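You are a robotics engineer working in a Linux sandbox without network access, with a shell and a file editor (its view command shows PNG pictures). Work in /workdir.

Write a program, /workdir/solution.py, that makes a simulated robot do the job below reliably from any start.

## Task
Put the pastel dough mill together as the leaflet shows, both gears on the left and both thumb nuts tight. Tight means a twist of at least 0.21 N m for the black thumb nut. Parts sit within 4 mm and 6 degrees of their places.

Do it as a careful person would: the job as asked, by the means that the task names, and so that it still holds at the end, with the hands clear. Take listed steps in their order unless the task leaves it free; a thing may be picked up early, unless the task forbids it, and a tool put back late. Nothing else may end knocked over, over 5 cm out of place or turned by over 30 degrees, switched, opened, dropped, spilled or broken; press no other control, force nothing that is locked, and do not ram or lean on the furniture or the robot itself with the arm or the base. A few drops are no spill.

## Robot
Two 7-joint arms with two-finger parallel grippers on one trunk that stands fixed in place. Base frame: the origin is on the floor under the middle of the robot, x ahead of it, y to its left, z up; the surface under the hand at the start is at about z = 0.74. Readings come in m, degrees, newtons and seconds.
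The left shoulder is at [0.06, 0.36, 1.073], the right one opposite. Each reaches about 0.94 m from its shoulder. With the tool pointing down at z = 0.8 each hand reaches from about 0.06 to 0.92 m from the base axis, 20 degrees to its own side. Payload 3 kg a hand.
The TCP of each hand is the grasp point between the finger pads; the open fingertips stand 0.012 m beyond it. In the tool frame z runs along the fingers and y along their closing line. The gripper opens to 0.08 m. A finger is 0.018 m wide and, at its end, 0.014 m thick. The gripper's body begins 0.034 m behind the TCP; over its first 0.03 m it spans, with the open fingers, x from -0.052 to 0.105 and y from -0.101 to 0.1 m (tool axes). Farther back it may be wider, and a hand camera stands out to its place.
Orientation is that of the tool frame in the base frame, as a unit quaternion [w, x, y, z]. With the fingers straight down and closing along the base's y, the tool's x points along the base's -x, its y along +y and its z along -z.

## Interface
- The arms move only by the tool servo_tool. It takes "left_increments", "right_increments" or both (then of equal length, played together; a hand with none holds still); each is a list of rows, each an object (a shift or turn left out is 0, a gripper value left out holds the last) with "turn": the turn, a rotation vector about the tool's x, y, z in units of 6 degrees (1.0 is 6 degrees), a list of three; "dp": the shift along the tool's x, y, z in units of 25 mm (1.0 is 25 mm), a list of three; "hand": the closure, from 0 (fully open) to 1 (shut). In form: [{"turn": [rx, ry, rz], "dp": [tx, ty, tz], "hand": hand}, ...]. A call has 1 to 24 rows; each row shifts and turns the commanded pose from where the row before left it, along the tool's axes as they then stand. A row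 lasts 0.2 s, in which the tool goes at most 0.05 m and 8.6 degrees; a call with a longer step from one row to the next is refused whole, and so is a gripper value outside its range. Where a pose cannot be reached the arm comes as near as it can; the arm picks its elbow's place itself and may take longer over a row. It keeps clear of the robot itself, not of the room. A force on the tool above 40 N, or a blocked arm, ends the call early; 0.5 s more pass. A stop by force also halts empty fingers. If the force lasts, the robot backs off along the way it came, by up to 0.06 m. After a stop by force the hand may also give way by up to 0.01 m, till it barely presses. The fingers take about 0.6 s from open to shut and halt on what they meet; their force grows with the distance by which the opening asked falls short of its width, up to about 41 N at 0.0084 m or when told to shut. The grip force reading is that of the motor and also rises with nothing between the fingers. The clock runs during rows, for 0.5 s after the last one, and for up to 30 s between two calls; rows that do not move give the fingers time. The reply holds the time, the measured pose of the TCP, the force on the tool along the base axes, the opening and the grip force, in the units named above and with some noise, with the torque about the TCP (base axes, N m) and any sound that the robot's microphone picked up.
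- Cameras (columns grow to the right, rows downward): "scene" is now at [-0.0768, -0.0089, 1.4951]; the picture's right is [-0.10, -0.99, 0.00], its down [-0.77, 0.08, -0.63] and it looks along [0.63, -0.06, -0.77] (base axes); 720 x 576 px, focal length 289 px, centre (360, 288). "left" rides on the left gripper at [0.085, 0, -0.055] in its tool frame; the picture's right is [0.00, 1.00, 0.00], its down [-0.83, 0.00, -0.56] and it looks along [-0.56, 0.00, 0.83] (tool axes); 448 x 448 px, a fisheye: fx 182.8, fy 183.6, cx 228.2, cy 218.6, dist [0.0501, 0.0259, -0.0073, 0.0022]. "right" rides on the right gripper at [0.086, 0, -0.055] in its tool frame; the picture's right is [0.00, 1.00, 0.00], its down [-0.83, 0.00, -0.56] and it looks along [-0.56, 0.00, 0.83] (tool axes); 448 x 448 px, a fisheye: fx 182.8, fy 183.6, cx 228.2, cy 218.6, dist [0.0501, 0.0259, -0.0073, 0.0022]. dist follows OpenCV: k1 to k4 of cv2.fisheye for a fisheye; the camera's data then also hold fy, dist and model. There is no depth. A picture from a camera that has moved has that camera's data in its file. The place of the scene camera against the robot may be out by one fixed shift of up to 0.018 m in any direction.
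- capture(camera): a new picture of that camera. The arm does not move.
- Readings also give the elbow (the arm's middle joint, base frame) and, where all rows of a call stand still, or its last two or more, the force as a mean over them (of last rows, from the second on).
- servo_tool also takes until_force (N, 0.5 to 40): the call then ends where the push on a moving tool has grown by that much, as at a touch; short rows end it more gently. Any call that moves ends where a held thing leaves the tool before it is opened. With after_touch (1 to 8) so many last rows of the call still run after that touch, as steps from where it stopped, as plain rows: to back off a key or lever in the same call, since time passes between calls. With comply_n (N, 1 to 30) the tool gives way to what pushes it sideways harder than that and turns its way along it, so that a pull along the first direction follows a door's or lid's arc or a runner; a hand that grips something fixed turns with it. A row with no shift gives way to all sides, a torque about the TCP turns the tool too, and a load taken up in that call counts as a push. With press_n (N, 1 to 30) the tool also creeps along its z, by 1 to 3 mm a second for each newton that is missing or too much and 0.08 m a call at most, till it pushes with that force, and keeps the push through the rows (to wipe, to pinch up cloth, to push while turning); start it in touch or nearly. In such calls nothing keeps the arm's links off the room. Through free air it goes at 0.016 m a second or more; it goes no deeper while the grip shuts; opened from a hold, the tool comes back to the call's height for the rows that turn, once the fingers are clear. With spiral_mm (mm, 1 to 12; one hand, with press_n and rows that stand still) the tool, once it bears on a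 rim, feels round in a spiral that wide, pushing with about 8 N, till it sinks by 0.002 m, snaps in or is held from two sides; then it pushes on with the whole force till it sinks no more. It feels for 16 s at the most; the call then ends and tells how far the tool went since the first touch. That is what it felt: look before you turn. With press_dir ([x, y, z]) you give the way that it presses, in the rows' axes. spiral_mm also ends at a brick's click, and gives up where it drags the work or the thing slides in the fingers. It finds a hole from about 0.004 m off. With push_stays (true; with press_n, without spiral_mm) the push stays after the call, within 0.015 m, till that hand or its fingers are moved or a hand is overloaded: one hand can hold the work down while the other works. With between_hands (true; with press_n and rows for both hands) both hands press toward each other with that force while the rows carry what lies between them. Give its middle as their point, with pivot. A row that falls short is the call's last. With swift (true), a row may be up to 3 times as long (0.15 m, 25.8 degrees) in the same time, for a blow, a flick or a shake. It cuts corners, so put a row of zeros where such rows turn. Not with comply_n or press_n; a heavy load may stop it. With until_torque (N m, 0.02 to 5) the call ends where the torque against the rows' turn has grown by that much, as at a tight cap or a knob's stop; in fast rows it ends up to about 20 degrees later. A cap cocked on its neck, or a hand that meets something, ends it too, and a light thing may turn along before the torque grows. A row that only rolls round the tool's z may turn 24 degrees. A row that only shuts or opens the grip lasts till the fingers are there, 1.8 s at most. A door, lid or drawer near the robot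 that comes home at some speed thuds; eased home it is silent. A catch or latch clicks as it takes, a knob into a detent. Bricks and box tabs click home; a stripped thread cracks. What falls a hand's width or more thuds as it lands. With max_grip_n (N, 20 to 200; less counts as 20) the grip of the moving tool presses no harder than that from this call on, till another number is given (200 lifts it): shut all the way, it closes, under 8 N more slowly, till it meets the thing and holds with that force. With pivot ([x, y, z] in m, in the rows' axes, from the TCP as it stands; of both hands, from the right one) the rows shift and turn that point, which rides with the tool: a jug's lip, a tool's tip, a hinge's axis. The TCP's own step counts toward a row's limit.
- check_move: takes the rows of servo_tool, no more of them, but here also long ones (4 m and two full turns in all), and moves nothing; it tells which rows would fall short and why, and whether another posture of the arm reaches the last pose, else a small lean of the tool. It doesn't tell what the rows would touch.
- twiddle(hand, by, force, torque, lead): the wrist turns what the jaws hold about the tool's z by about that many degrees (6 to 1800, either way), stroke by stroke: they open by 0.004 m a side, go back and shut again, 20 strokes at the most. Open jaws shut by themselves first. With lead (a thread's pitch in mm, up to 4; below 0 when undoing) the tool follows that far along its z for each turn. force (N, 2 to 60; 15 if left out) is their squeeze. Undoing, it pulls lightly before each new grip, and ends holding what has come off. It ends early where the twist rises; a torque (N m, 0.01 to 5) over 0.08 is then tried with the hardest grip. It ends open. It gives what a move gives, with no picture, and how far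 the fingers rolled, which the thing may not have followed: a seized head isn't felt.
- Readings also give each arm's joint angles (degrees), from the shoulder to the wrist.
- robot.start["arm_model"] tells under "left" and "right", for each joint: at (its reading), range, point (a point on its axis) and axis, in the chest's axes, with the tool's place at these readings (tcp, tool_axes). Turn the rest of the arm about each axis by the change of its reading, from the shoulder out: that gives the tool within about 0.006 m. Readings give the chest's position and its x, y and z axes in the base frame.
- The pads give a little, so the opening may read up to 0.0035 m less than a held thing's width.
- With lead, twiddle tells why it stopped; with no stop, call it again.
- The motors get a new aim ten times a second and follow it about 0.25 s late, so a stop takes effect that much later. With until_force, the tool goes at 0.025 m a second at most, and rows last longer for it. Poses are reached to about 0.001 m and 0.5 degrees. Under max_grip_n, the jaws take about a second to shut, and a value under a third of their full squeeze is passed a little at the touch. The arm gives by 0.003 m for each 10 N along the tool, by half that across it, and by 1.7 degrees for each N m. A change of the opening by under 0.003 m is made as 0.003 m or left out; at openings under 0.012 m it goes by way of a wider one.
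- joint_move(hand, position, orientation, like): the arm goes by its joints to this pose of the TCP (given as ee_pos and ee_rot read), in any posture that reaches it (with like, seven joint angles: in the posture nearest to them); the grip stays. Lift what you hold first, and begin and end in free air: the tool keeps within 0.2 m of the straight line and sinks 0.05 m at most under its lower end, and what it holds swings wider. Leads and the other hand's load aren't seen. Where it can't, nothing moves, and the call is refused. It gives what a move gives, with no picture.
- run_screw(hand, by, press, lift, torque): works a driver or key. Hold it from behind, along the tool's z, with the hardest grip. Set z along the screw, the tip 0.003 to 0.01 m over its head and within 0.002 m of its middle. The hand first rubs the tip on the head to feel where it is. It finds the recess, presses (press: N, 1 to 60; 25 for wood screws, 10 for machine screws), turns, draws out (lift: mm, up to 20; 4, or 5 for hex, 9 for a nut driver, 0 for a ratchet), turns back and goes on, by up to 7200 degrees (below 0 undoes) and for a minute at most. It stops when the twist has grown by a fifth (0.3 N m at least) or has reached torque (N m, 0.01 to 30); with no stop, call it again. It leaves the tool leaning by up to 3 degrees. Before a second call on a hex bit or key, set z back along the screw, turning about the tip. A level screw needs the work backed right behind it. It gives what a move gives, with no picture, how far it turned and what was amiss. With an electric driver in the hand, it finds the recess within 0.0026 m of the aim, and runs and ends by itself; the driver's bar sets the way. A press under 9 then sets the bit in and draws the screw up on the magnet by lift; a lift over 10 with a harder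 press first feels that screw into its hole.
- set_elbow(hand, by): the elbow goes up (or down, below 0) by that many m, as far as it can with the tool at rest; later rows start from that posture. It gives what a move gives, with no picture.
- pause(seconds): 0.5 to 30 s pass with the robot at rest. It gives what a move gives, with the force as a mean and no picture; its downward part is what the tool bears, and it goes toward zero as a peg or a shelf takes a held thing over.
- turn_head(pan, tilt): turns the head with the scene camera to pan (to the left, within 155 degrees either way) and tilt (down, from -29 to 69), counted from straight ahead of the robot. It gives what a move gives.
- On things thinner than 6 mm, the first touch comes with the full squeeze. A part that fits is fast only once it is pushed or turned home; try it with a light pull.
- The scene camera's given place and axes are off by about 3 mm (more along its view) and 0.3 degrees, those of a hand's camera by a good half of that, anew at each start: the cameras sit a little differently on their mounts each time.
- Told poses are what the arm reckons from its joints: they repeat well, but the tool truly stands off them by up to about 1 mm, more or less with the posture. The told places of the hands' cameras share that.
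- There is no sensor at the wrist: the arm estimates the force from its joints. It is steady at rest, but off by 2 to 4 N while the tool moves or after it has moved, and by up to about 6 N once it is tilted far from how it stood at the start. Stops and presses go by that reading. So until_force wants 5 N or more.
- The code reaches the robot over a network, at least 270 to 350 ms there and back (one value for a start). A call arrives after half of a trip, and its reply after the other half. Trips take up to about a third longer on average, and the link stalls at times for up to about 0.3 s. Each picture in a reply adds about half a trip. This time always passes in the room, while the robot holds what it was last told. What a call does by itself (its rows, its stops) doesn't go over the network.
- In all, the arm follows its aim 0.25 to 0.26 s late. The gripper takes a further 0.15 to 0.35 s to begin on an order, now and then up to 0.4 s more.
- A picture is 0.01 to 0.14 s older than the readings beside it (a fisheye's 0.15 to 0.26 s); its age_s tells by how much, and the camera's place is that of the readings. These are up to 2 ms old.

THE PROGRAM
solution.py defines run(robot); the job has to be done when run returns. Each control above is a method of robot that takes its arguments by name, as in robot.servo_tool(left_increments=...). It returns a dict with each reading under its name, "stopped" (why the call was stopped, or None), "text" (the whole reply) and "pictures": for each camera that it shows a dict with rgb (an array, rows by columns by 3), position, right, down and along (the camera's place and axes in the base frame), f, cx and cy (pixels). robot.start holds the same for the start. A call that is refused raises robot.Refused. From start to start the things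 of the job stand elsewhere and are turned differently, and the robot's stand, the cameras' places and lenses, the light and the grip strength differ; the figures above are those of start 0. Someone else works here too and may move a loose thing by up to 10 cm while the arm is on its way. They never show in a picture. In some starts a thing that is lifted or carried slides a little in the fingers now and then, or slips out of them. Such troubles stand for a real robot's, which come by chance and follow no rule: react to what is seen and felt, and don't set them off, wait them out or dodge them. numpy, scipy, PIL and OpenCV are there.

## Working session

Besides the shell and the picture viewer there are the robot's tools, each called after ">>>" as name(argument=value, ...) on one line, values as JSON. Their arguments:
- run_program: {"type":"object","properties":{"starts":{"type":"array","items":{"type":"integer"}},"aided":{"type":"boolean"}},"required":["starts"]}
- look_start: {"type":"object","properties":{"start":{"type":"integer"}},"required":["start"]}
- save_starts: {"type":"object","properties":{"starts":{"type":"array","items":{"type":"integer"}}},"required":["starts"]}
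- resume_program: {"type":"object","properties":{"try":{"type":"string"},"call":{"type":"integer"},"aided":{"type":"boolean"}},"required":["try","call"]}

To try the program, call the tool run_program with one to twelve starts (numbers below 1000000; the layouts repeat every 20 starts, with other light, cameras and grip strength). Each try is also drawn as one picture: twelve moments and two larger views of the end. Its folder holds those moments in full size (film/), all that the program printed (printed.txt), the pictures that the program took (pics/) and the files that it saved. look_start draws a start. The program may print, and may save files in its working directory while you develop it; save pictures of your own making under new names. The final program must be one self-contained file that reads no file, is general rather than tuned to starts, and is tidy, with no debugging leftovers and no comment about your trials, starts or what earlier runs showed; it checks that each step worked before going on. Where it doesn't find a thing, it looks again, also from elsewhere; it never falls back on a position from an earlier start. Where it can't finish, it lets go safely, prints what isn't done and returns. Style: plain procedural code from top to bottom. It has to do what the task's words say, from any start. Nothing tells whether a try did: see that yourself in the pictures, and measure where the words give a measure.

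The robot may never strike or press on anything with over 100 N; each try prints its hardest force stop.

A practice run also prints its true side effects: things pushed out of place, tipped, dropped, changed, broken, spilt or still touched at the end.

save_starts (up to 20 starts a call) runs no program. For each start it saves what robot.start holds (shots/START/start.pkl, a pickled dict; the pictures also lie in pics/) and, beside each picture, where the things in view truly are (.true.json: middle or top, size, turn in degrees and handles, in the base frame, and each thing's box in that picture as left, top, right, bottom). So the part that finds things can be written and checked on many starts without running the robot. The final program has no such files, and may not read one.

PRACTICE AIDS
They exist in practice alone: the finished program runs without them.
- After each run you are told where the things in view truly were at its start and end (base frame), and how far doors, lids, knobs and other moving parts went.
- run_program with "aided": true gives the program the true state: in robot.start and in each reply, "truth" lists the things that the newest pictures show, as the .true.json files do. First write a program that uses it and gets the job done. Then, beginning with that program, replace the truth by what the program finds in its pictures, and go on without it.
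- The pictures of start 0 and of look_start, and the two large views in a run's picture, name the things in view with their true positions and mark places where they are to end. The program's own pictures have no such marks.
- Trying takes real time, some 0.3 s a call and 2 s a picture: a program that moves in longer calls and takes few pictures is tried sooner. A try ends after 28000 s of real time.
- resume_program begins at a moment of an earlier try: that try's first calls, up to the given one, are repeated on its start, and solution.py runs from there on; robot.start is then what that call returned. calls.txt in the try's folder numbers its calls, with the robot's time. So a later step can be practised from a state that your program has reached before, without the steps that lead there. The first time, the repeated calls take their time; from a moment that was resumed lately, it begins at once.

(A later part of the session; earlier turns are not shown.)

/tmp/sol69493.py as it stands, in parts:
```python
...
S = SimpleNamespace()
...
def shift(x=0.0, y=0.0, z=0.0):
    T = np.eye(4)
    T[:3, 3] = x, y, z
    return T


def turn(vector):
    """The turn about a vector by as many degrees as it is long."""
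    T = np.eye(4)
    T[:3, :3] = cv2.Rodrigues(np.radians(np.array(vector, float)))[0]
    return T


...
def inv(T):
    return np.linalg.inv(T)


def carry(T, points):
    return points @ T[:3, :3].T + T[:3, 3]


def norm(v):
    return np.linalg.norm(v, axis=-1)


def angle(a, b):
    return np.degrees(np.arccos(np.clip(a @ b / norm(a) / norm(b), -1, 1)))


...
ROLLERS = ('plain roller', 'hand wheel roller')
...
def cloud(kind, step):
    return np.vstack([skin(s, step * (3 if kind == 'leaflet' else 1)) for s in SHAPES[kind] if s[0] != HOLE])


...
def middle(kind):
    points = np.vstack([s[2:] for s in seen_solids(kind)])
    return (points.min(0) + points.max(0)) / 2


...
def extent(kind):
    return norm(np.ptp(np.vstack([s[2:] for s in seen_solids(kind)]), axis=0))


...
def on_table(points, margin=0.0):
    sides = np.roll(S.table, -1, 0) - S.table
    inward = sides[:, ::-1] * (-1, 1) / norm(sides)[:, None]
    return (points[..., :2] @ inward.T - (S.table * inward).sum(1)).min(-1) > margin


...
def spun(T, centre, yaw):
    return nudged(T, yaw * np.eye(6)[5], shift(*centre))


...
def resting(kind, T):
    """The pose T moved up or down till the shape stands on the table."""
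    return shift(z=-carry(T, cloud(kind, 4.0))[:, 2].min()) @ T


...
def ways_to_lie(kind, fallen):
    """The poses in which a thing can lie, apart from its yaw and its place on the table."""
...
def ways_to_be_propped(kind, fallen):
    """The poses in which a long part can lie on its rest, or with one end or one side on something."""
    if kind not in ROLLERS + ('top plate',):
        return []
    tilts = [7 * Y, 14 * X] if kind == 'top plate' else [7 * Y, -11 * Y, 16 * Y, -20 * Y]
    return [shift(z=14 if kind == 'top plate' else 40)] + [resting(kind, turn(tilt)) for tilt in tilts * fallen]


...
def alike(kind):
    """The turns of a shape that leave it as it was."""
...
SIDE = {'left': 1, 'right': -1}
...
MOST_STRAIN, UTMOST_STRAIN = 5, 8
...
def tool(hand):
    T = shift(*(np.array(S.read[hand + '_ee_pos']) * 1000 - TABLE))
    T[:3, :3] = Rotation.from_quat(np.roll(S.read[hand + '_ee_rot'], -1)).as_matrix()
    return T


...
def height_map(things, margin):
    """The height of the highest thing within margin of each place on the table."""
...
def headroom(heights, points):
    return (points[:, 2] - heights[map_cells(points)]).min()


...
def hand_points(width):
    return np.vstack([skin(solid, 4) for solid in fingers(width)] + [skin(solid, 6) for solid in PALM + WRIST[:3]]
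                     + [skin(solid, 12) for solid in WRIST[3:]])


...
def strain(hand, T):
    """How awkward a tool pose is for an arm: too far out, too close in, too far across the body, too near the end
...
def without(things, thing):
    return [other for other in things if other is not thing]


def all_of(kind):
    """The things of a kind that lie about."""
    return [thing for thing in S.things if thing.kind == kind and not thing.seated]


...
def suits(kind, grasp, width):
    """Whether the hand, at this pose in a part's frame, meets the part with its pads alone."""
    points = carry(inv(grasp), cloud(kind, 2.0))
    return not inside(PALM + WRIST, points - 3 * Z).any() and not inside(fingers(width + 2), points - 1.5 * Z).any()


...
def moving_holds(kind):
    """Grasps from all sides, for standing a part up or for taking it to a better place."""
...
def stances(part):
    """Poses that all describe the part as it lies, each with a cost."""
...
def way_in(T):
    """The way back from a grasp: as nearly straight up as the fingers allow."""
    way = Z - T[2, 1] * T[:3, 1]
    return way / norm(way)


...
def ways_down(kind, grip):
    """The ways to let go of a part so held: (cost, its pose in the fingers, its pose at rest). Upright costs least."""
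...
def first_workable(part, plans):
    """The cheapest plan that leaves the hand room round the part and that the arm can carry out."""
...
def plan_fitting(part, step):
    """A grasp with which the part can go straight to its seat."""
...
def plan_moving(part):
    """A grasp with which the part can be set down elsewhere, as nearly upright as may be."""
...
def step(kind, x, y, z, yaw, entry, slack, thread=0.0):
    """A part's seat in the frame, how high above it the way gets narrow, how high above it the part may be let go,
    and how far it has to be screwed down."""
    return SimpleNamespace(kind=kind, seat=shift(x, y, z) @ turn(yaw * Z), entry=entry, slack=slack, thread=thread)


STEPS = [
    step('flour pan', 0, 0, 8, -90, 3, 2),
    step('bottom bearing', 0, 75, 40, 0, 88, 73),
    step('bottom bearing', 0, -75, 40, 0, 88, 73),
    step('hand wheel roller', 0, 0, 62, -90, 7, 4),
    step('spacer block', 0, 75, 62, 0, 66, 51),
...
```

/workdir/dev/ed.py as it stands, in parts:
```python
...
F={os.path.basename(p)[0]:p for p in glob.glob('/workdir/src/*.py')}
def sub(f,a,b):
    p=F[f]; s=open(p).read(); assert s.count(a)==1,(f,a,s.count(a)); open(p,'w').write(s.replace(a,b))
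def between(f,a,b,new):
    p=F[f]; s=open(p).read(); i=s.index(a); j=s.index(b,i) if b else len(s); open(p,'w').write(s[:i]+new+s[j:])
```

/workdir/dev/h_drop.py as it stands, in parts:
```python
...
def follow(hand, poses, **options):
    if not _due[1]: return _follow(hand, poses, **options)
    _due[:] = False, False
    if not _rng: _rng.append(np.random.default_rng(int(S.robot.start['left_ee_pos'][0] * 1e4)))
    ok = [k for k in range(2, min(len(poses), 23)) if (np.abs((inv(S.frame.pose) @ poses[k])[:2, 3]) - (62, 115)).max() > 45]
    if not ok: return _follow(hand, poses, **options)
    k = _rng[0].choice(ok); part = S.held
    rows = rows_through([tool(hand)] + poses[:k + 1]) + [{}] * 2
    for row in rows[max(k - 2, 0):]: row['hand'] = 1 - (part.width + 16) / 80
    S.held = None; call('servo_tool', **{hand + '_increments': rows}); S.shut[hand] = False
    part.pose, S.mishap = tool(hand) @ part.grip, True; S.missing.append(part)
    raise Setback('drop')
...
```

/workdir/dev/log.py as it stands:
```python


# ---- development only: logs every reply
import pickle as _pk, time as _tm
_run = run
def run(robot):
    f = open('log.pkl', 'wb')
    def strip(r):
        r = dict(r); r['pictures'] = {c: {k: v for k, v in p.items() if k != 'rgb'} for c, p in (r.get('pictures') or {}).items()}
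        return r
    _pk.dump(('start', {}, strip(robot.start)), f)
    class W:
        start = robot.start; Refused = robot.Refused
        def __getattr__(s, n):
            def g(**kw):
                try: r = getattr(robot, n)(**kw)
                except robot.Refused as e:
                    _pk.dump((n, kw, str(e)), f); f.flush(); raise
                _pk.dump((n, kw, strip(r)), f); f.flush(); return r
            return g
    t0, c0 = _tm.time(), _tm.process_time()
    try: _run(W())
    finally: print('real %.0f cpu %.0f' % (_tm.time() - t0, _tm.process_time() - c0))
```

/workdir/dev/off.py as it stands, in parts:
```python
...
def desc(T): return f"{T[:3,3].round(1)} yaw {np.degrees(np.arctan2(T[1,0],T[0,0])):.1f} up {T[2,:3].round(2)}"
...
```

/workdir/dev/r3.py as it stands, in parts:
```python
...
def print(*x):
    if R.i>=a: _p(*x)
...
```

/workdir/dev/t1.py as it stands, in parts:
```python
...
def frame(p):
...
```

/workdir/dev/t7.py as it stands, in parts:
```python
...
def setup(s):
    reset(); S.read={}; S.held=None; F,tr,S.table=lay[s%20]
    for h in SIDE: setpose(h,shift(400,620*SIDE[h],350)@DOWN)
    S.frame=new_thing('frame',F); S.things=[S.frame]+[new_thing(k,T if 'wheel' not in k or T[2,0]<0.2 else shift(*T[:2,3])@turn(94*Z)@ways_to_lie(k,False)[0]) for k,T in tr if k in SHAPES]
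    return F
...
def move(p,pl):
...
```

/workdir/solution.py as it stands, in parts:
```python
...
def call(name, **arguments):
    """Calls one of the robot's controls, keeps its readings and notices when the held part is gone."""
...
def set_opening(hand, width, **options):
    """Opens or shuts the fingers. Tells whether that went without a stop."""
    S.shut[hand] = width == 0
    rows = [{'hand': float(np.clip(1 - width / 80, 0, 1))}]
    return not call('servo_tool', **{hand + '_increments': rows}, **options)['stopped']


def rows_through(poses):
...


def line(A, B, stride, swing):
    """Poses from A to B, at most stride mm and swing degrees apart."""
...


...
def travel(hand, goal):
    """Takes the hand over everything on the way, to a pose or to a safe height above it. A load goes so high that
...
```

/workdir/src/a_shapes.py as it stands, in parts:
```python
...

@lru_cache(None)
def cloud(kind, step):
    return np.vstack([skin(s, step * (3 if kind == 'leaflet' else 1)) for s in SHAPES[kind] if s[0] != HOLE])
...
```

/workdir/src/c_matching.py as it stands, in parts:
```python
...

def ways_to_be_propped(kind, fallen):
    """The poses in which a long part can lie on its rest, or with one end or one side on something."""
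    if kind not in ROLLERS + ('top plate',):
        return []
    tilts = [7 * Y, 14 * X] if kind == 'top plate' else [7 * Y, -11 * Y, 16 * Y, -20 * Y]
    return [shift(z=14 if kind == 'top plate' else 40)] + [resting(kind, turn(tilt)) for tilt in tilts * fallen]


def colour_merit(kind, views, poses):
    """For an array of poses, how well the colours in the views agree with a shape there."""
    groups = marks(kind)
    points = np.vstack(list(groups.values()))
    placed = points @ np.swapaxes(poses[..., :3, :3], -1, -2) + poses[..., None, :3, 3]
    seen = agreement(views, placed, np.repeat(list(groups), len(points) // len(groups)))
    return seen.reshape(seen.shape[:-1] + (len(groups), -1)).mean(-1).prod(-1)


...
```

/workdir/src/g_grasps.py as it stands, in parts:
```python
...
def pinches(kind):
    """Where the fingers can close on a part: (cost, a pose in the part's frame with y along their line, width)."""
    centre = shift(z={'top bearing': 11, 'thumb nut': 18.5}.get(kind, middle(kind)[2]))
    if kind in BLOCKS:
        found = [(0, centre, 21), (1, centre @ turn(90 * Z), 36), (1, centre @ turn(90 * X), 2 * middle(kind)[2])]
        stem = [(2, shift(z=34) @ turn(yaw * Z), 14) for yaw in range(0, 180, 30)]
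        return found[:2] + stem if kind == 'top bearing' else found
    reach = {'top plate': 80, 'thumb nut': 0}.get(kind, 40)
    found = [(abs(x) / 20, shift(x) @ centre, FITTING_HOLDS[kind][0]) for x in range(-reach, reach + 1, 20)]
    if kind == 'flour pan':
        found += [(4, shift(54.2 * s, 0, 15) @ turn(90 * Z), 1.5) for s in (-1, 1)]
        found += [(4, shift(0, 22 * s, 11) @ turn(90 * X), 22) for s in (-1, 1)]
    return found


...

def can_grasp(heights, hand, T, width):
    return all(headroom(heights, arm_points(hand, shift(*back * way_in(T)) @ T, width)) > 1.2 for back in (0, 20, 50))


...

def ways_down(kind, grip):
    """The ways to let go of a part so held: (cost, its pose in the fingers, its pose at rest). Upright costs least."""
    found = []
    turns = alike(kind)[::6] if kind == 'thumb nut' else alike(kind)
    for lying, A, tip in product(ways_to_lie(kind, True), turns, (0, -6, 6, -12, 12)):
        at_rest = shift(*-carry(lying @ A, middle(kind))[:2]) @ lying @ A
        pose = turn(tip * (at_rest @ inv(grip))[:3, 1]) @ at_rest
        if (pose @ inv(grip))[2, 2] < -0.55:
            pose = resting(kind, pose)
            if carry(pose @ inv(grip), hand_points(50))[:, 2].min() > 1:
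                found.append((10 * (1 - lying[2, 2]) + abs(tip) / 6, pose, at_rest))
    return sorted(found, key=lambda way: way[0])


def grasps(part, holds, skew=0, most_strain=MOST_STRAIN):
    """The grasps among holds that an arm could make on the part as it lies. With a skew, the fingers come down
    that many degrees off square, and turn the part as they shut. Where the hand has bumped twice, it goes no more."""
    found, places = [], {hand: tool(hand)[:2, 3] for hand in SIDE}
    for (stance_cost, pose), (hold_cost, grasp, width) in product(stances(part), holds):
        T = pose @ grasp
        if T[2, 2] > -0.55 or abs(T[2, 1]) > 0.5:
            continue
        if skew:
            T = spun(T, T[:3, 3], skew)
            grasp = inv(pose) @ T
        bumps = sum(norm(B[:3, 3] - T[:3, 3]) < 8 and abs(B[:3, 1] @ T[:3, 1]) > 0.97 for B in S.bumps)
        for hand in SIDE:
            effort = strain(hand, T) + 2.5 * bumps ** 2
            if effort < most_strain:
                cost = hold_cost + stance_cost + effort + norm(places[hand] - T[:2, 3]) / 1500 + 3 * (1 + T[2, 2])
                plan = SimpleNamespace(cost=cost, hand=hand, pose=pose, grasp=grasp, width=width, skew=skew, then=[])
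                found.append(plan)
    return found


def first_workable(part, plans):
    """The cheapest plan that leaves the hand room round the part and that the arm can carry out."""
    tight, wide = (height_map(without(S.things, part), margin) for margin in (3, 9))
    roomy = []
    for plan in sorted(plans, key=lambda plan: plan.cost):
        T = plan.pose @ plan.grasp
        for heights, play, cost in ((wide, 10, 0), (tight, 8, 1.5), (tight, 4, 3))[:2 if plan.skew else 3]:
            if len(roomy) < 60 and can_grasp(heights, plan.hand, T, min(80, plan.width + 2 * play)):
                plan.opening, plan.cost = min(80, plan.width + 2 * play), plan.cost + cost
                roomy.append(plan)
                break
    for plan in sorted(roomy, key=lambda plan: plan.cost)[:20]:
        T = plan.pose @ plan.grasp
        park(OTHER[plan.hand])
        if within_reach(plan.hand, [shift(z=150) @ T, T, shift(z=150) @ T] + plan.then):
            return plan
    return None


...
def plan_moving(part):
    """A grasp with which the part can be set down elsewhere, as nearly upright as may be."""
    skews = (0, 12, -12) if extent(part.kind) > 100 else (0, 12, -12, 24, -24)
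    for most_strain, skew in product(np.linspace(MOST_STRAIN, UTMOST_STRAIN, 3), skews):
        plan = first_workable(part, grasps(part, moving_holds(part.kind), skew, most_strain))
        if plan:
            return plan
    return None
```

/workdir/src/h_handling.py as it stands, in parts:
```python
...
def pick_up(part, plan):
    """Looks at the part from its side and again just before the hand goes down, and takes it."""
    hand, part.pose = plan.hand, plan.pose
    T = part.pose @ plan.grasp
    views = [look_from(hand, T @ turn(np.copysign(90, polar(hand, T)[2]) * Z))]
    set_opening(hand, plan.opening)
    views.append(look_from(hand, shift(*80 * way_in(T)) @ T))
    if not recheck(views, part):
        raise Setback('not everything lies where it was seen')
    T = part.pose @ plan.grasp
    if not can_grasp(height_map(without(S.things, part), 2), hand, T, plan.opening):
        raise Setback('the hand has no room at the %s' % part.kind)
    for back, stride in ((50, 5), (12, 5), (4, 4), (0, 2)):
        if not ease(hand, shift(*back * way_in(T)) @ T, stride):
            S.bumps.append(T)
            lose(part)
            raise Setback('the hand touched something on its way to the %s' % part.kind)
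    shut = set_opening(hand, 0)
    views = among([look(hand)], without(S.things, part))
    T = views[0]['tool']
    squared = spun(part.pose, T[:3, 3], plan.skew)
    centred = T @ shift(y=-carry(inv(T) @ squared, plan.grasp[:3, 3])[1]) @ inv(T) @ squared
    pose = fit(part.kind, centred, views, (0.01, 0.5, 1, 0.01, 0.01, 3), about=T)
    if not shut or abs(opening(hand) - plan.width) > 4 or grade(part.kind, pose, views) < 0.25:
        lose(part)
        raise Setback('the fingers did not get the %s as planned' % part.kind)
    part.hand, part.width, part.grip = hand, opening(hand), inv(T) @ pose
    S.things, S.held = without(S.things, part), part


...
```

View /workdir/runs/033_start119/film.png

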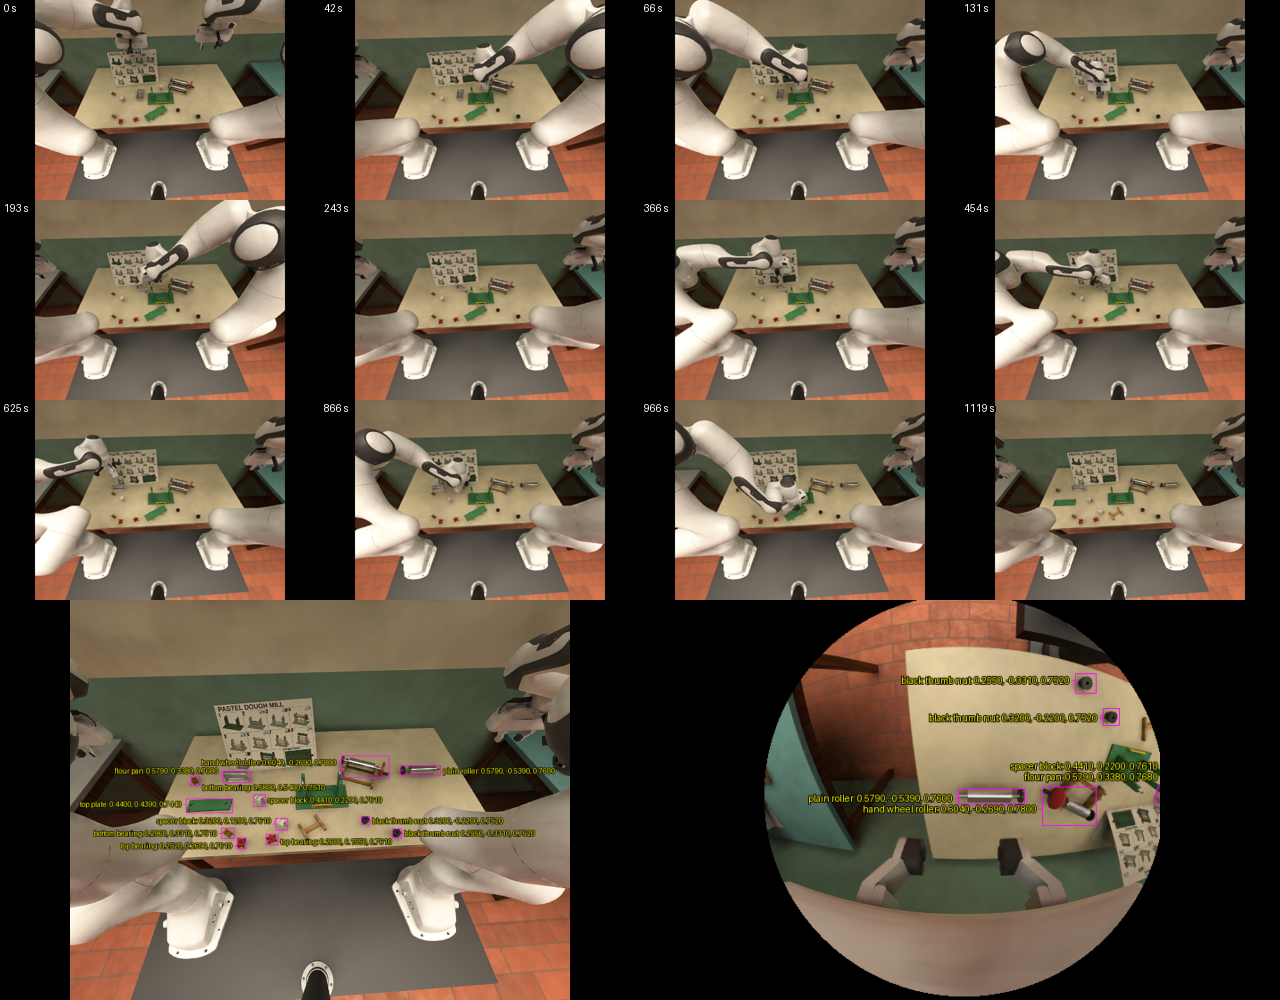

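```bash
cd /workdir; cat dev/ed.py; cat dev/t7.py | head -60; cat dev/mc.py; cat runs/031_start119/printed.txt; cat runs/031_start120/printed.txt
```

```text
import glob,os
F={os.path.basename(p)[0]:p for p in glob.glob('/workdir/src/*.py')}
def sub(f,a,b):
    p=F[f]; s=open(p).read(); assert s.count(a)==1,(f,a,s.count(a)); open(p,'w').write(s.replace(a,b))
def between(f,a,b,new):
    p=F[f]; s=open(p).read(); i=s.index(a); j=s.index(b,i) if b else len(s); open(p,'w').write(s[:i]+new+s[j:])
exec(open('/workdir/dev/off.py').read())
def setpose(h,T):
    S.read[h+'_ee_pos']=(T[:3,3]+TABLE)/1000; S.read[h+'_ee_rot']=np.roll(Rotation.from_matrix(T[:3,:3]).as_quat(),1); S.read[h+'_width']=0.08
park=lambda h:None; within_reach=lambda h,p:True
lay=pickle.load(open('dev/layouts.pkl','rb'))
def setup(s):
    reset(); S.read={}; S.held=None; F,tr,S.table=lay[s%20]
    for h in SIDE: setpose(h,shift(400,620*SIDE[h],350)@DOWN)
    S.frame=new_thing('frame',F); S.things=[S.frame]+[new_thing(k,T if 'wheel' not in k or T[2,0]<0.2 else shift(*T[:2,3])@turn(94*Z)@ways_to_lie(k,False)[0]) for k,T in tr if k in SHAPES]
    return F
def travel(h,T): setpose(h,shift(z=60)@T)
def ease(h,T,*a): setpose(h,T); return True
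def set_opening(h,w): return True
def move(p,pl):
    p.hand,p.width,p.grip=pl.hand,pl.width,inv(pl.grasp); S.things=without(S.things,p); S.held=p; setpose(pl.hand,pl.pose@pl.grasp); set_aside()
if __name__=='__main__':
  for s in map(int,sys.argv[1:]):
    F=setup(s); out=[]; t0=time.time()
    for st in STEPS:
      for go in range(4):
        parts=sorted([t for t in S.things if t.kind==st.kind and not t.seated],key=lambda part: norm(part.pose[:3, 3] - (S.frame.pose @ st.seat)[:3, 3]))
        for p in parts:
            pl=plan_fitting(p,st)
            if pl: break
        if pl:
            T=pl.pose@pl.grasp
            if pl.cost>4: out.append(f"{st.kind[:5]}:{pl.hand[0]} c{pl.cost:.1f}"+(f" lean{angle(-Z,T[:3,2]):.0f}" if angle(-Z,T[:3,2])>5 else '')+(f" g{(pl.opening-pl.width)/2:.0f}" if pl.opening-pl.width<20 else ''))
            setpose(pl.hand,pl.then[0]); setpose(OTHER[pl.hand],shift(400,-620*SIDE[pl.hand],350)@DOWN); break
        pl=plan_moving(p); out.append(f"{st.kind[:5]}:MOVE {pl and (round(pl.cost,1),pl.width)}")
        if not pl: break
        move(p,pl)
      p.pose=F@st.seat; p.seated=True
    print(s,' '.join(out),'%.0fs'%(time.time()-t0),flush=True)
"""coverage of the planner for parts that fell somewhere near their place"""
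__name__='x'
exec(open('/workdir/dev/t7.py').read())
rng=np.random.default_rng(int(sys.argv[1])); fails=[]; tally={}
t0=time.time()
while time.time()-t0<float(sys.argv[2]):
    s=rng.choice(list(lay)); n=rng.choice([0,1,2,2,4,5,7,8,10,10,11,11]); F=setup(s)
    for st in STEPS[:n]:
        p=[t for t in S.things if t.kind==st.kind and not t.seated][0]; p.pose=F@st.seat; p.seated=True
    st=STEPS[n]; ps=[t for t in S.things if t.kind==st.kind and not t.seated]; p=ps[0]
    H=height_map(without(S.things,p),2); W=ways_to_lie(p.kind,True)
    for _ in range(200):
        w=rng.integers(1,len(W))
        T=shift(*(carry(p.pose,middle(p.kind))[:2]+rng.normal(0,45,2)))@turn(rng.uniform(0,360)*Z)@shift(*-carry(W[w],middle(p.kind))[:2])@W[w]
        pts=carry(T,cloud(p.kind,4.0))
        if not H[map_cells(pts)].any() and on_table(pts,3).all(): break
    else: continue
    p.pose=T; res=None; hist=[]
    for go in range(5):
        if plan_fitting(p,st): res=go; break
        pl=plan_moving(p)
        q=p
        if not pl:
            for q in sorted([t for t in S.things if t is not p and not t.seated and t.kind not in FIXTURES and gap(p,t)<90],key=lambda thing: -carry(thing.pose, cloud(thing.kind, 4.0))[:, 2].max()):
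                pl=plan_moving(q)
                if pl: print('  blocker',q.kind,'for',p.kind); break
        if not pl: res='none'; break
        if pl.skew: print('  skew',pl.skew,p.kind); pl.grasp=inv(spun(pl.pose,(pl.pose@pl.grasp)[:3,3],pl.skew))@pl.pose@pl.grasp
        try: move(q,pl)
        except Setback: res='spot'; break
        hist.append(float(round(p.pose[2,2],1)))
    tally.setdefault((p.kind[:9],int(w)),[]).append(res)
    if not isinstance(res,int): fails.append((s,n,T)); print('FAIL',res,s,n,p.kind,w,desc(T),hist,flush=True)
print(*[k[0][:5]+str(k[1])+':'+''.join(str(r)[0] for r in tally[k]) for k in sorted(tally)])
pickle.dump(fails,open('/tmp/fails%s.pkl'%sys.argv[1],'wb'))
At 169 s, the flour pan slipped out of the fingers.
At 214 s, the hand touched something on its way to the flour pan.
At 257 s, the hand touched something on its way to the flour pan.
At 291 s, the hand touched something on its way to the flour pan.
At 339 s, the flour pan slipped out of the fingers.
At 407 s, the hand touched something on its way to the flour pan.
At 441 s, the hand touched something on its way to the flour pan.
At 490 s, the flour pan slipped out of the fingers.
At 531 s, the hand touched something on its way to the flour pan.
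At 567 s, the hand touched something on its way to the flour pan.
At 637 s, the hand touched something on its way to the flour pan.
At 672 s, the hand touched something on its way to the flour pan.
At 741 s, the hand touched something on its way to the flour pan.
At 803 s, not everything lies where it was seen.
Not done: flour pan, bottom bearing, bottom bearing, hand wheel roller, spacer block, spacer block, plain roller, top bearing, top bearing, top plate, thumb nut, thumb nut
At 136 s, the flour pan slipped out of the fingers.
At 390 s, no flour pan can be got hold of.
At 430 s, no flour pan can be got hold of.
At 462 s, no flour pan can be got hold of.
At 493 s, no flour pan can be got hold of.
At 525 s, no flour pan can be got hold of.
At 558 s, no flour pan can be got hold of.
At 589 s, no flour pan can be got hold of.
At 619 s, no flour pan can be got hold of.
At 650 s, no flour pan can be got hold of.
At 680 s, no flour pan can be got hold of.
At 710 s, no flour pan can be got hold of.
At 739 s, no flour pan can be got hold of.
At 768 s, no flour pan can be got hold of.
At 797 s, no flour pan can be got hold of.
At 827 s, no flour pan can be got hold of.
Not done: flour pan, bottom bearing, bottom bearing, hand wheel roller, spacer block, spacer block, plain roller, top bearing, top bearing, top plate, thumb nut, thumb nut
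```

```bash
cd /workdir; cp -r src old/src_031; cat > /tmp/e1.py <<'E'
exec(open('/workdir/dev/ed.py').read())
between('c','def ways_to_be_propped','def colour_merit','''def ways_to_be_propped(kind, fallen):
    """The poses in which a long part can lie on its rest, or with one end or one side on something."""
    heights = {'top plate': [14], 'plain roller': [40], 'hand wheel roller': [40]}.get(kind, [])
    tilts = {'top plate': [7 * Y, 14 * X], 'flour pan': [10 * Y, 22 * Y, 14 * X, 28 * X, 44 * X]}.get(kind, [])
    tilts += [7 * Y, -11 * Y, 16 * Y, -20 * Y] * (kind in ROLLERS)
    return [shift(z=height) for height in heights] + [resting(kind, turn(tilt)) for tilt in tilts * fallen]


''')
between('g',"    if kind == 'flour pan':\n        found +=","@lru_cache(None)\ndef moving_holds",'''    for x, s in product((0, -20, 20), (-1, 1)) if kind == 'flour pan' else ():
        found += [(2 + abs(x) / 20, shift(x, 26 * s, 11) @ turn(90 * X), 22), (5, shift(x, 27.2 * s, 18), 1.5)]
    return found


''')
sub('g','''def can_grasp(heights, hand, T, width):
''','''def passes(kind, pose, T, width):
    """Whether the open hand gets past the part itself on its way to a grasp."""
    return all(suits(kind, inv(pose) @ shift(*back * way_in(T)) @ T, width - 6) for back in (0, 12, 24, 36))


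def can_grasp(heights, hand, T, width):
''')
between('g','def ways_down','def first_workable','''def ways_down(kind, grip):
    """The ways to let go of a part so held: (cost, its pose in the fingers, its pose at rest). Upright costs least.
    The flat pan falls onto its foot from a steep slant."""
    found, points = [], cloud(kind, 4.0)
    turns = alike(kind)[::6] if kind == 'thumb nut' else alike(kind)
    for lying, A in product(ways_to_lie(kind, True), turns):
        at_rest = shift(*-carry(lying @ A, middle(kind))[:2]) @ lying @ A
        tips = [tip * (at_rest @ inv(grip))[:3, 1] for tip in (0, -6, 6, -12, 12)]
        if kind == 'flour pan' and lying[2, 2] == 1:
            tips += [tip * axis for tip, axis in product((-30, 30, -45, 45, -60, 60), (X, Y))]
        for tip in tips:
            pose = turn(tip) @ at_rest
            if (pose @ inv(grip))[2, 2] < -0.55:
                edge = points[carry(pose, points)[:, 2].argmin()]
                pose = resting(kind, shift(*carry(at_rest, edge) - carry(pose, edge)) @ pose)
                T = pose @ inv(grip)
                if carry(T, hand_points(50))[:, 2].min() > 1:
                    cost = 10 * (1 - lying[2, 2]) + min(norm(tip) / 6, 2 + norm(tip) / 60) + 6 * max(0.8 + T[2, 2], 0)
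                    found.append((cost, pose, at_rest))
    return sorted(found, key=lambda way: way[0])


def grasps(part, holds, skew=0, aside=0, most_strain=MOST_STRAIN):
    """The grasps among holds that an arm could make on the part as it lies. Where the hand has bumped twice, it goes
    no more. With skew or aside, the fingers come down more nearly level, that many degrees off square and that many
    mm off the middle, and pull the part straight as they shut."""
    found, places = [], {hand: tool(hand)[:2, 3] for hand in SIDE}
    for (stance_cost, pose), (hold_cost, hold, width) in product(stances(part), holds):
        T = pose @ hold
        if T[2, 2] > -0.55:
            continue
        if skew or aside:
            roll = np.clip(np.degrees(np.arctan2(T[2, 1], -T[2, 2])), -10, 10)
            T = spun(T @ turn(roll * X), T[:3, 3], skew) @ shift(y=aside)
        bumps = sum(norm(B[:3, 3] - T[:3, 3]) < 8 and abs(B[:3, 1] @ T[:3, 1]) > 0.97 for B in S.bumps)
        for hand in SIDE if abs(T[2, 1]) < 0.6 else ():
            effort = strain(hand, T) + 2.5 * bumps ** 2
            if effort < most_strain:
                cost = hold_cost + stance_cost + effort + norm(places[hand] - T[:2, 3]) / 1500 + 3 * (1 + T[2, 2])
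                found.append(SimpleNamespace(cost=cost, hand=hand, pose=pose, hold=hold, grasp=inv(pose) @ T, then=[],
                                             width=width, span=width + 2 * abs(aside) + abs(skew) / 4))
    return found


''')
between('g','def first_workable','    for plan in sorted(roomy','''def first_workable(part, plans):
    """The cheapest plan that leaves the hand room round the part and that the arm can carry out."""
    tight, wide = (height_map(without(S.things, part), margin) for margin in (3, 9))
    roomy = []
    for plan in sorted(plans, key=lambda plan: plan.cost):
        T = plan.pose @ plan.grasp
        for heights, play, cost in ((wide, 10, 0), (tight, 8, 1.5), (tight, 4, 3)) if len(roomy) < 60 else ():
            plan.opening = min(80, plan.span + 2 * play)
            if can_grasp(heights, plan.hand, T, plan.opening) and passes(part.kind, plan.pose, T, plan.opening):
                plan.cost += cost
                roomy.append(plan)
                break
''')
between('g',"    skews = (0, 12, -12) if",None,'''    skews = (0, 12, -12) if extent(part.kind) > 100 else (0, 12, -12, 24, -24)
    offsets = [(skew, 0) for skew in skews] + list(product((0, 8, -8), (4, -4, 8, -8)))
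    for most_strain, (skew, aside) in product((MOST_STRAIN, UTMOST_STRAIN), offsets):
        plan = first_workable(part, grasps(part, moving_holds(part.kind), skew, aside, most_strain))
        if plan:
            return plan
    return None
''')
sub('h','''    squared = spun(part.pose, T[:3, 3], plan.skew)
    centred = T @ shift(y=-carry(inv(T) @ squared, plan.grasp[:3, 3])[1]) @ inv(T) @ squared
''','''    squared = part.pose @ plan.grasp @ inv(plan.hold)
    centred = T @ shift(y=-(inv(T) @ squared @ plan.hold)[1, 3]) @ inv(T) @ squared
''')
E
python3 /tmp/e1.py; grep -n "plan.grasp" src/*.py
```

```text
src/g_grasps.py:143:        T = plan.pose @ plan.grasp
src/g_grasps.py:151:        T = plan.pose @ plan.grasp
src/g_grasps.py:163:        T, key = S.frame.pose @ step.seat @ shift(z=step.thread) @ plan.grasp, (plan.hand, id(plan.grasp))
src/h_handling.py:12:    T = part.pose @ plan.grasp
src/h_handling.py:18:    T = part.pose @ plan.grasp
src/h_handling.py:29:    squared = part.pose @ plan.grasp @ inv(plan.hold)
```

```bash
cd /workdir; cat > /tmp/e2.py <<'E'
exec(open('/workdir/dev/ed.py').read())
sub('g',"shift(z=step.thread) @ plan.grasp, (plan.hand, id(plan.grasp))","shift(z=step.thread) @ plan.hold, (plan.hand, id(plan.hold))")
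E
python3 /tmp/e2.py
sed -i 's/p.hand,p.width,p.grip=pl.hand,pl.width,inv(pl.grasp)/p.hand,p.width,p.grip=pl.hand,pl.width,inv(pl.hold)/' dev/t7.py
sed -i "/if pl.skew/d" dev/mc.py
cat > dev/mcpan.py <<'E'
"""coverage of the planner for a pan that fell in or near the frame"""
__name__='x'
exec(open('/workdir/dev/t7.py').read())
rng=np.random.default_rng(int(sys.argv[1])); t0=time.time()
print(len(moving_holds('flour pan')),'holds %.0f s'%(time.time()-t0))
tally={}
while time.time()-t0<float(sys.argv[2]):
    s=rng.choice(list(lay)); F=setup(s); st=STEPS[0]; p=all_of('flour pan')[0]
    H=height_map(without(S.things,p),0); W=ways_to_lie(p.kind,True)
    w=rng.choice([0,0,0,1,2,2,3]); where=rng.choice(['in','in','near'])
    for _ in range(2000):
        if where=='in': T=F@shift(rng.uniform(-50,60),rng.normal(0,6),8)@turn((90+rng.normal(0,14)+180*rng.integers(2))*Z)
        else: T=F@shift(rng.uniform(-150,150),rng.uniform(-220,220),0)@turn(rng.uniform(0,360)*Z)
        T=T@shift(*-carry(W[w],middle(p.kind))[:2])@W[w]
        pts=carry(T,cloud(p.kind,4.0))
        if headroom(H,pts)>-0.1 and on_table(pts,3).all(): break
    else: continue
    p.pose=T; res=None; hist=[]; t1=time.time()
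    for go in range(5):
        if plan_fitting(p,st): res=go; break
        pl=plan_moving(p); q=p
        if not pl: res='none'; break
        hist.append('w%.0f/%.0f ln%.0f'%(pl.width,pl.span,angle(-Z,(pl.pose@pl.grasp)[:3,2])))
        try: move(q,pl)
        except Setback: res='spot'; break
        hist.append('>%.0f ln%.0f'%(p.pose[2,2],angle(-Z,tool(pl.hand)[:3,2])))
    tally.setdefault((str(where),int(w)),[]).append(res)
    if not isinstance(res,int) or len(sys.argv)>3: print(res,s,where,w,desc(inv(F)@T),hist,'%.0fs'%(time.time()-t1),flush=True)
print(*[k[0]+str(k[1])+':'+''.join(str(r)[0] for r in tally[k]) for k in sorted(tally)])
E
(python3 dev/mcpan.py 1 200 v > /tmp/m1.txt &  python3 dev/mcpan.py 2 200 > /tmp/m2.txt; wait); cut -c1-190 /tmp/m1.txt | head -50; cut -c1-190 /tmp/m2.txt
```

```text
2416 holds 39 s
1 9 near 1 [  14.6 -196.9   55. ] yaw -88.8 up [-1.  0.  0.] ['w56/56 ln50', '>1 ln40'] 4s
1 19 in 2 [-24.7   0.3  36. ] yaw 83.3 up [-0.  1.  0.] ['w22/22 ln0', '>1 ln30'] 4s
3 9 in 3 [-5.7 -4.7 30. ] yaw -93.6 up [-0. -0. -1.] ['w56/56 ln12', '>-1 ln12', 'w56/56 ln36', '>0 ln54', 'w56/56 ln50', '>1 ln34'] 11s
0 15 in 0 [ 9.5 -2.5  8. ] yaw -87.0 up [-0. -0.  1.] [] 0s
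3 6 in 3 [17.4  3.9 30. ] yaw 99.3 up [-0. -0. -1.] ['w56/59 ln4', '>-1 ln4', 'w56/56 ln36', '>0 ln54', 'w56/56 ln50', '>1 ln34'] 10s
3 10 in 3 [-21.4  -5.7  30. ] yaw 88.6 up [-0. -0. -1.] ['w56/74 ln4', '>-1 ln4', 'w56/56 ln36', '>0 ln54', 'w56/56 ln50', '>1 ln34'] 21s
1 13 near 1 [-96.2 -65.   55. ] yaw 114.0 up [-1. -0.  0.] ['w56/56 ln50', '>1 ln34'] 3s
1 15 near 0 [   0.1 -186.1    0. ] yaw 175.8 up [ 0. -0.  1.] ['w56/56 ln32', '>1 ln32'] 5s
0 11 in 0 [5.7 3.1 8. ] yaw 84.1 up [-0. -0.  1.] [] 0s
1 17 near 2 [-88.4 189.1  28. ] yaw 6.1 up [0. 1. 0.] ['w22/22 ln0', '>1 ln30'] 4s
1 10 in 2 [49.1 -2.1 36. ] yaw 102.3 up [-0.  1.  0.] ['w22/22 ln0', '>1 ln30'] 3s
0 12 near 0 [124.6  74.9   0. ] yaw -110.6 up [-0. -0.  1.] [] 0s
0 17 near 0 [ 93.7 211.    0. ] yaw 71.1 up [ 0. -0.  1.] [] 0s
1 0 in 2 [ 3.4  9.1 36. ] yaw -90.0 up [0. 1. 0.] ['w22/22 ln4', '>1 ln30'] 4s
0 2 in 0 [20.3 -0.6  8. ] yaw -74.1 up [0. 0. 1.] [] 0s
1 8 in 2 [50.5  4.3 36. ] yaw -91.6 up [0. 1. 0.] ['w22/22 ln0', '>1 ln30'] 4s
1 5 near 0 [138.5  64.3  -0. ] yaw 100.4 up [0. 0. 1.] ['w2/2 ln8', '>1 ln8'] 5s
1 3 near 2 [-54.3 213.9  28. ] yaw 61.3 up [0. 1. 0.] ['w22/22 ln0', '>1 ln30'] 3s
1 4 in 2 [40.9 -8.1 36. ] yaw -94.6 up [-0.  1.  0.] ['w22/22 ln4', '>1 ln30'] 3s
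1 7 in 2 [-14.9  -6.7  36. ] yaw 102.6 up [0. 1. 0.] ['w22/22 ln4', '>1 ln30'] 3s
1 9 in 1 [ -5.3 -12.1  63. ] yaw 98.6 up [-1. -0.  0.] ['w56/56 ln10', '>1 ln35'] 4s
1 3 near 0 [125.2 156.6   0. ] yaw 79.5 up [ 0. -0.  1.] ['w2/2 ln0', '>1 ln0'] 5s
0 8 in 0 [50.7 -2.6  8. ] yaw 90.8 up [-0. -0.  1.] [] 0s
1 6 in 2 [21.9 -1.6 36. ] yaw -89.5 up [-0.  1.  0.] ['w22/22 ln0', '>1 ln30'] 3s
1 3 near 1 [ 81.7 177.   55. ] yaw -33.9 up [-1.  0.  0.] ['w56/56 ln26', '>1 ln34'] 3s
2 8 near 3 [-123.  147.   22.] yaw 6.4 up [-0.  0. -1.] ['w56/56 ln28', '>0 ln56', 'w56/56 ln50', '>1 ln34'] 7s
1 1 in 0 [ 7.7 -4.4  8. ] yaw 102.5 up [-0. -0.  1.] ['w2/2 ln8', '>1 ln8'] 5s
0 4 in 0 [45.8  1.   8. ] yaw 91.1 up [ 0. -0.  1.] [] 0s
1 18 in 2 [18.8 10.2 36. ] yaw 92.5 up [-0.  1.  0.] ['w22/22 ln12', '>1 ln32'] 4s
1 7 in 2 [-20.2   1.8  36. ] yaw 102.3 up [-0.  1.  0.] ['w22/22 ln8', '>1 ln31'] 3s
0 12 near 0 [-68.4 214.1  -0. ] yaw 140.5 up [ 0. -0.  1.] [] 1s
1 17 in 1 [37.9 -5.6 63. ] yaw 77.1 up [-1.  0.  0.] ['w56/56 ln10', '>1 ln35'] 4s
0 17 in 0 [34.7 -8.6  8. ] yaw 69.2 up [ 0. -0.  1.] [] 0s
0 3 in 0 [49.6 11.4  8. ] yaw -84.6 up [0. 0. 1.] [] 0s
3 8 in 3 [ 5.3 -1.9 30. ] yaw 70.2 up [-0.  0. -1.] ['w56/59 ln12', '>-1 ln12', 'w56/56 ln36', '>0 ln54', 'w56/56 ln50', '>1 ln34'] 12s
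1 11 in 1 [ 1.3 10.4 63. ] yaw -109.7 up [-1. -0.  0.] ['w56/56 ln10', '>1 ln35'] 4s
1 3 near 2 [-68.9 151.2  28. ] yaw -103.8 up [-0.  1.  0.] ['w22/22 ln0', '>1 ln30'] 4s
1 3 in 1 [ 16.6 -14.2  63. ] yaw 75.0 up [-1. -0.  0.] ['w56/56 ln10', '>1 ln35'] 4s
1 3 near 1 [111.1 187.   55. ] yaw 160.5 up [-1. -0.  0.] ['w56/56 ln50', '>1 ln34'] 4s
1 18 near 2 [ 80.4 -93.   28. ] yaw 82.1 up [-0.  1.  0.] ['w22/22 ln20', '>1 ln36'] 4s
2 8 near 3 [-136.6  141.2   22. ] yaw -94.7 up [-0. -0. -1.] ['w56/56 ln28', '>0 ln56', 'w56/56 ln50', '>1 ln34'] 7s
in0:00001000 in1:1111 in2:111111111 in3:3333 near0:100110 near1:1111 near2:1111 near3:22
2416 holds 38 s
in0:11100110111 in1:111111 in2:111111 in3:3333 near0:00001000 near2:111 near3:2
```

```bash
cd /workdir; cat > dev/h_drop2.py <<'E'


# ---- development only: lets a large part fall several times on its way
DROPS = {'flour pan': 4}
STEPS[:] = STEPS[:1]
_follow, _lower, _do, _pick, _rng, _due = follow, lower_into, do_step, pick_up, [], [False, None]
class _Drop(Exception): pass
def _at(T):
    A = inv(S.frame.pose) @ T
    return '%.0f,%.0f,%.0f up%.1f,%.1f,%.1f' % (*A[:3, 3], *A[2, :3])
def do_step(step):
    if not _rng: _rng.append(np.random.default_rng(int(S.robot.start['left_ee_pos'][0] * 1e4)))
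    for k in range(DROPS.get(step.kind, 0), -1, -1):
        _due[0] = k > 0
        try: r = _do(step); print('==', step.kind, r, '%.0f' % S.read['clock']); return r
        except _Drop: pass
def pick_up(part, plan):
    if _due[1] is not None and (part.kind in DROPS or not plan.then):
        print('  ', part.kind[:5], _at(plan.pose), 'fit' if plan.then else 'move w%.0f/%.0f ln%.0f' % (plan.width, plan.span, angle(-Z, (plan.pose @ plan.grasp)[:3, 2])))
    _pick(part, plan)
def lower_into(step):
    if not _due[0]: return _lower(step)
    part, hand, rng = S.held, S.held.hand, _rng[0]
    goal = S.frame.pose @ step.seat @ inv(part.grip)
    caught = []
    globals()['follow'] = lambda h, poses, **o: caught.append(poses) or True
    try: travel(hand, goal)
    finally: globals()['follow'] = _follow
    poses = caught[0][:-3]; n = len(poses)
    mode = rng.choice(['way', 'way', 'tilt', 'over', 'over'])
    if mode == 'over':
        _follow(hand, poses); k = rng.integers(1, 12)
        poses = line(tool(hand), goal, 5, 2)[:k] + []
        poses += [poses[-1]] * 2; k = len(poses) - 1
    else:
        k = rng.integers(max(2, n // 4), n)
        if mode == 'tilt':
            k = max(2, n // 3); _follow(hand, poses[:k])
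            A = shift(z=max(0, 150 - tool(hand)[2, 3]) + 30) @ tool(hand); _follow(hand, line(tool(hand), A, 20, 5))
            poses = line(A, A @ turn((rng.uniform(-30, 30), rng.uniform(-25, 25), 0)), 20, 6); poses += [poses[-1]] * 2; k = len(poses) - 1
    if k > 20: _follow(hand, poses[:k - 20]); poses, k = poses[k - 20:], 20
    rows = rows_through([tool(hand)] + poses[:k + 1]) + [{}] * 2
    for row in rows[max(k - 2, 0):]: row['hand'] = 1 - (part.width + 4) / 80
    S.held = None; call('servo_tool', **{hand + '_increments': rows}); S.shut[hand] = False
    part.pose, S.mishap = tool(hand) @ part.grip, True; S.missing.append(part); _due[1] = 1
    print('%.0f drop' % S.read['clock'], mode, _at(part.pose))
    raise _Drop()
def report(setback): print('   %.0f %s' % (S.read['clock'], str(setback)[:40]))
E
./build.sh dev/log.py dev/h_drop2.py; cat build.sh; python3 -c "import ast;ast.parse(open('solution.py').read())"
```

```text
1595 solution.py
#!/bin/bash
# build.sh [extra files...]  -> solution.py
cd /workdir; cat src/*.py "$@" > solution.py; python3 -m py_compile solution.py && wc -l solution.py
```

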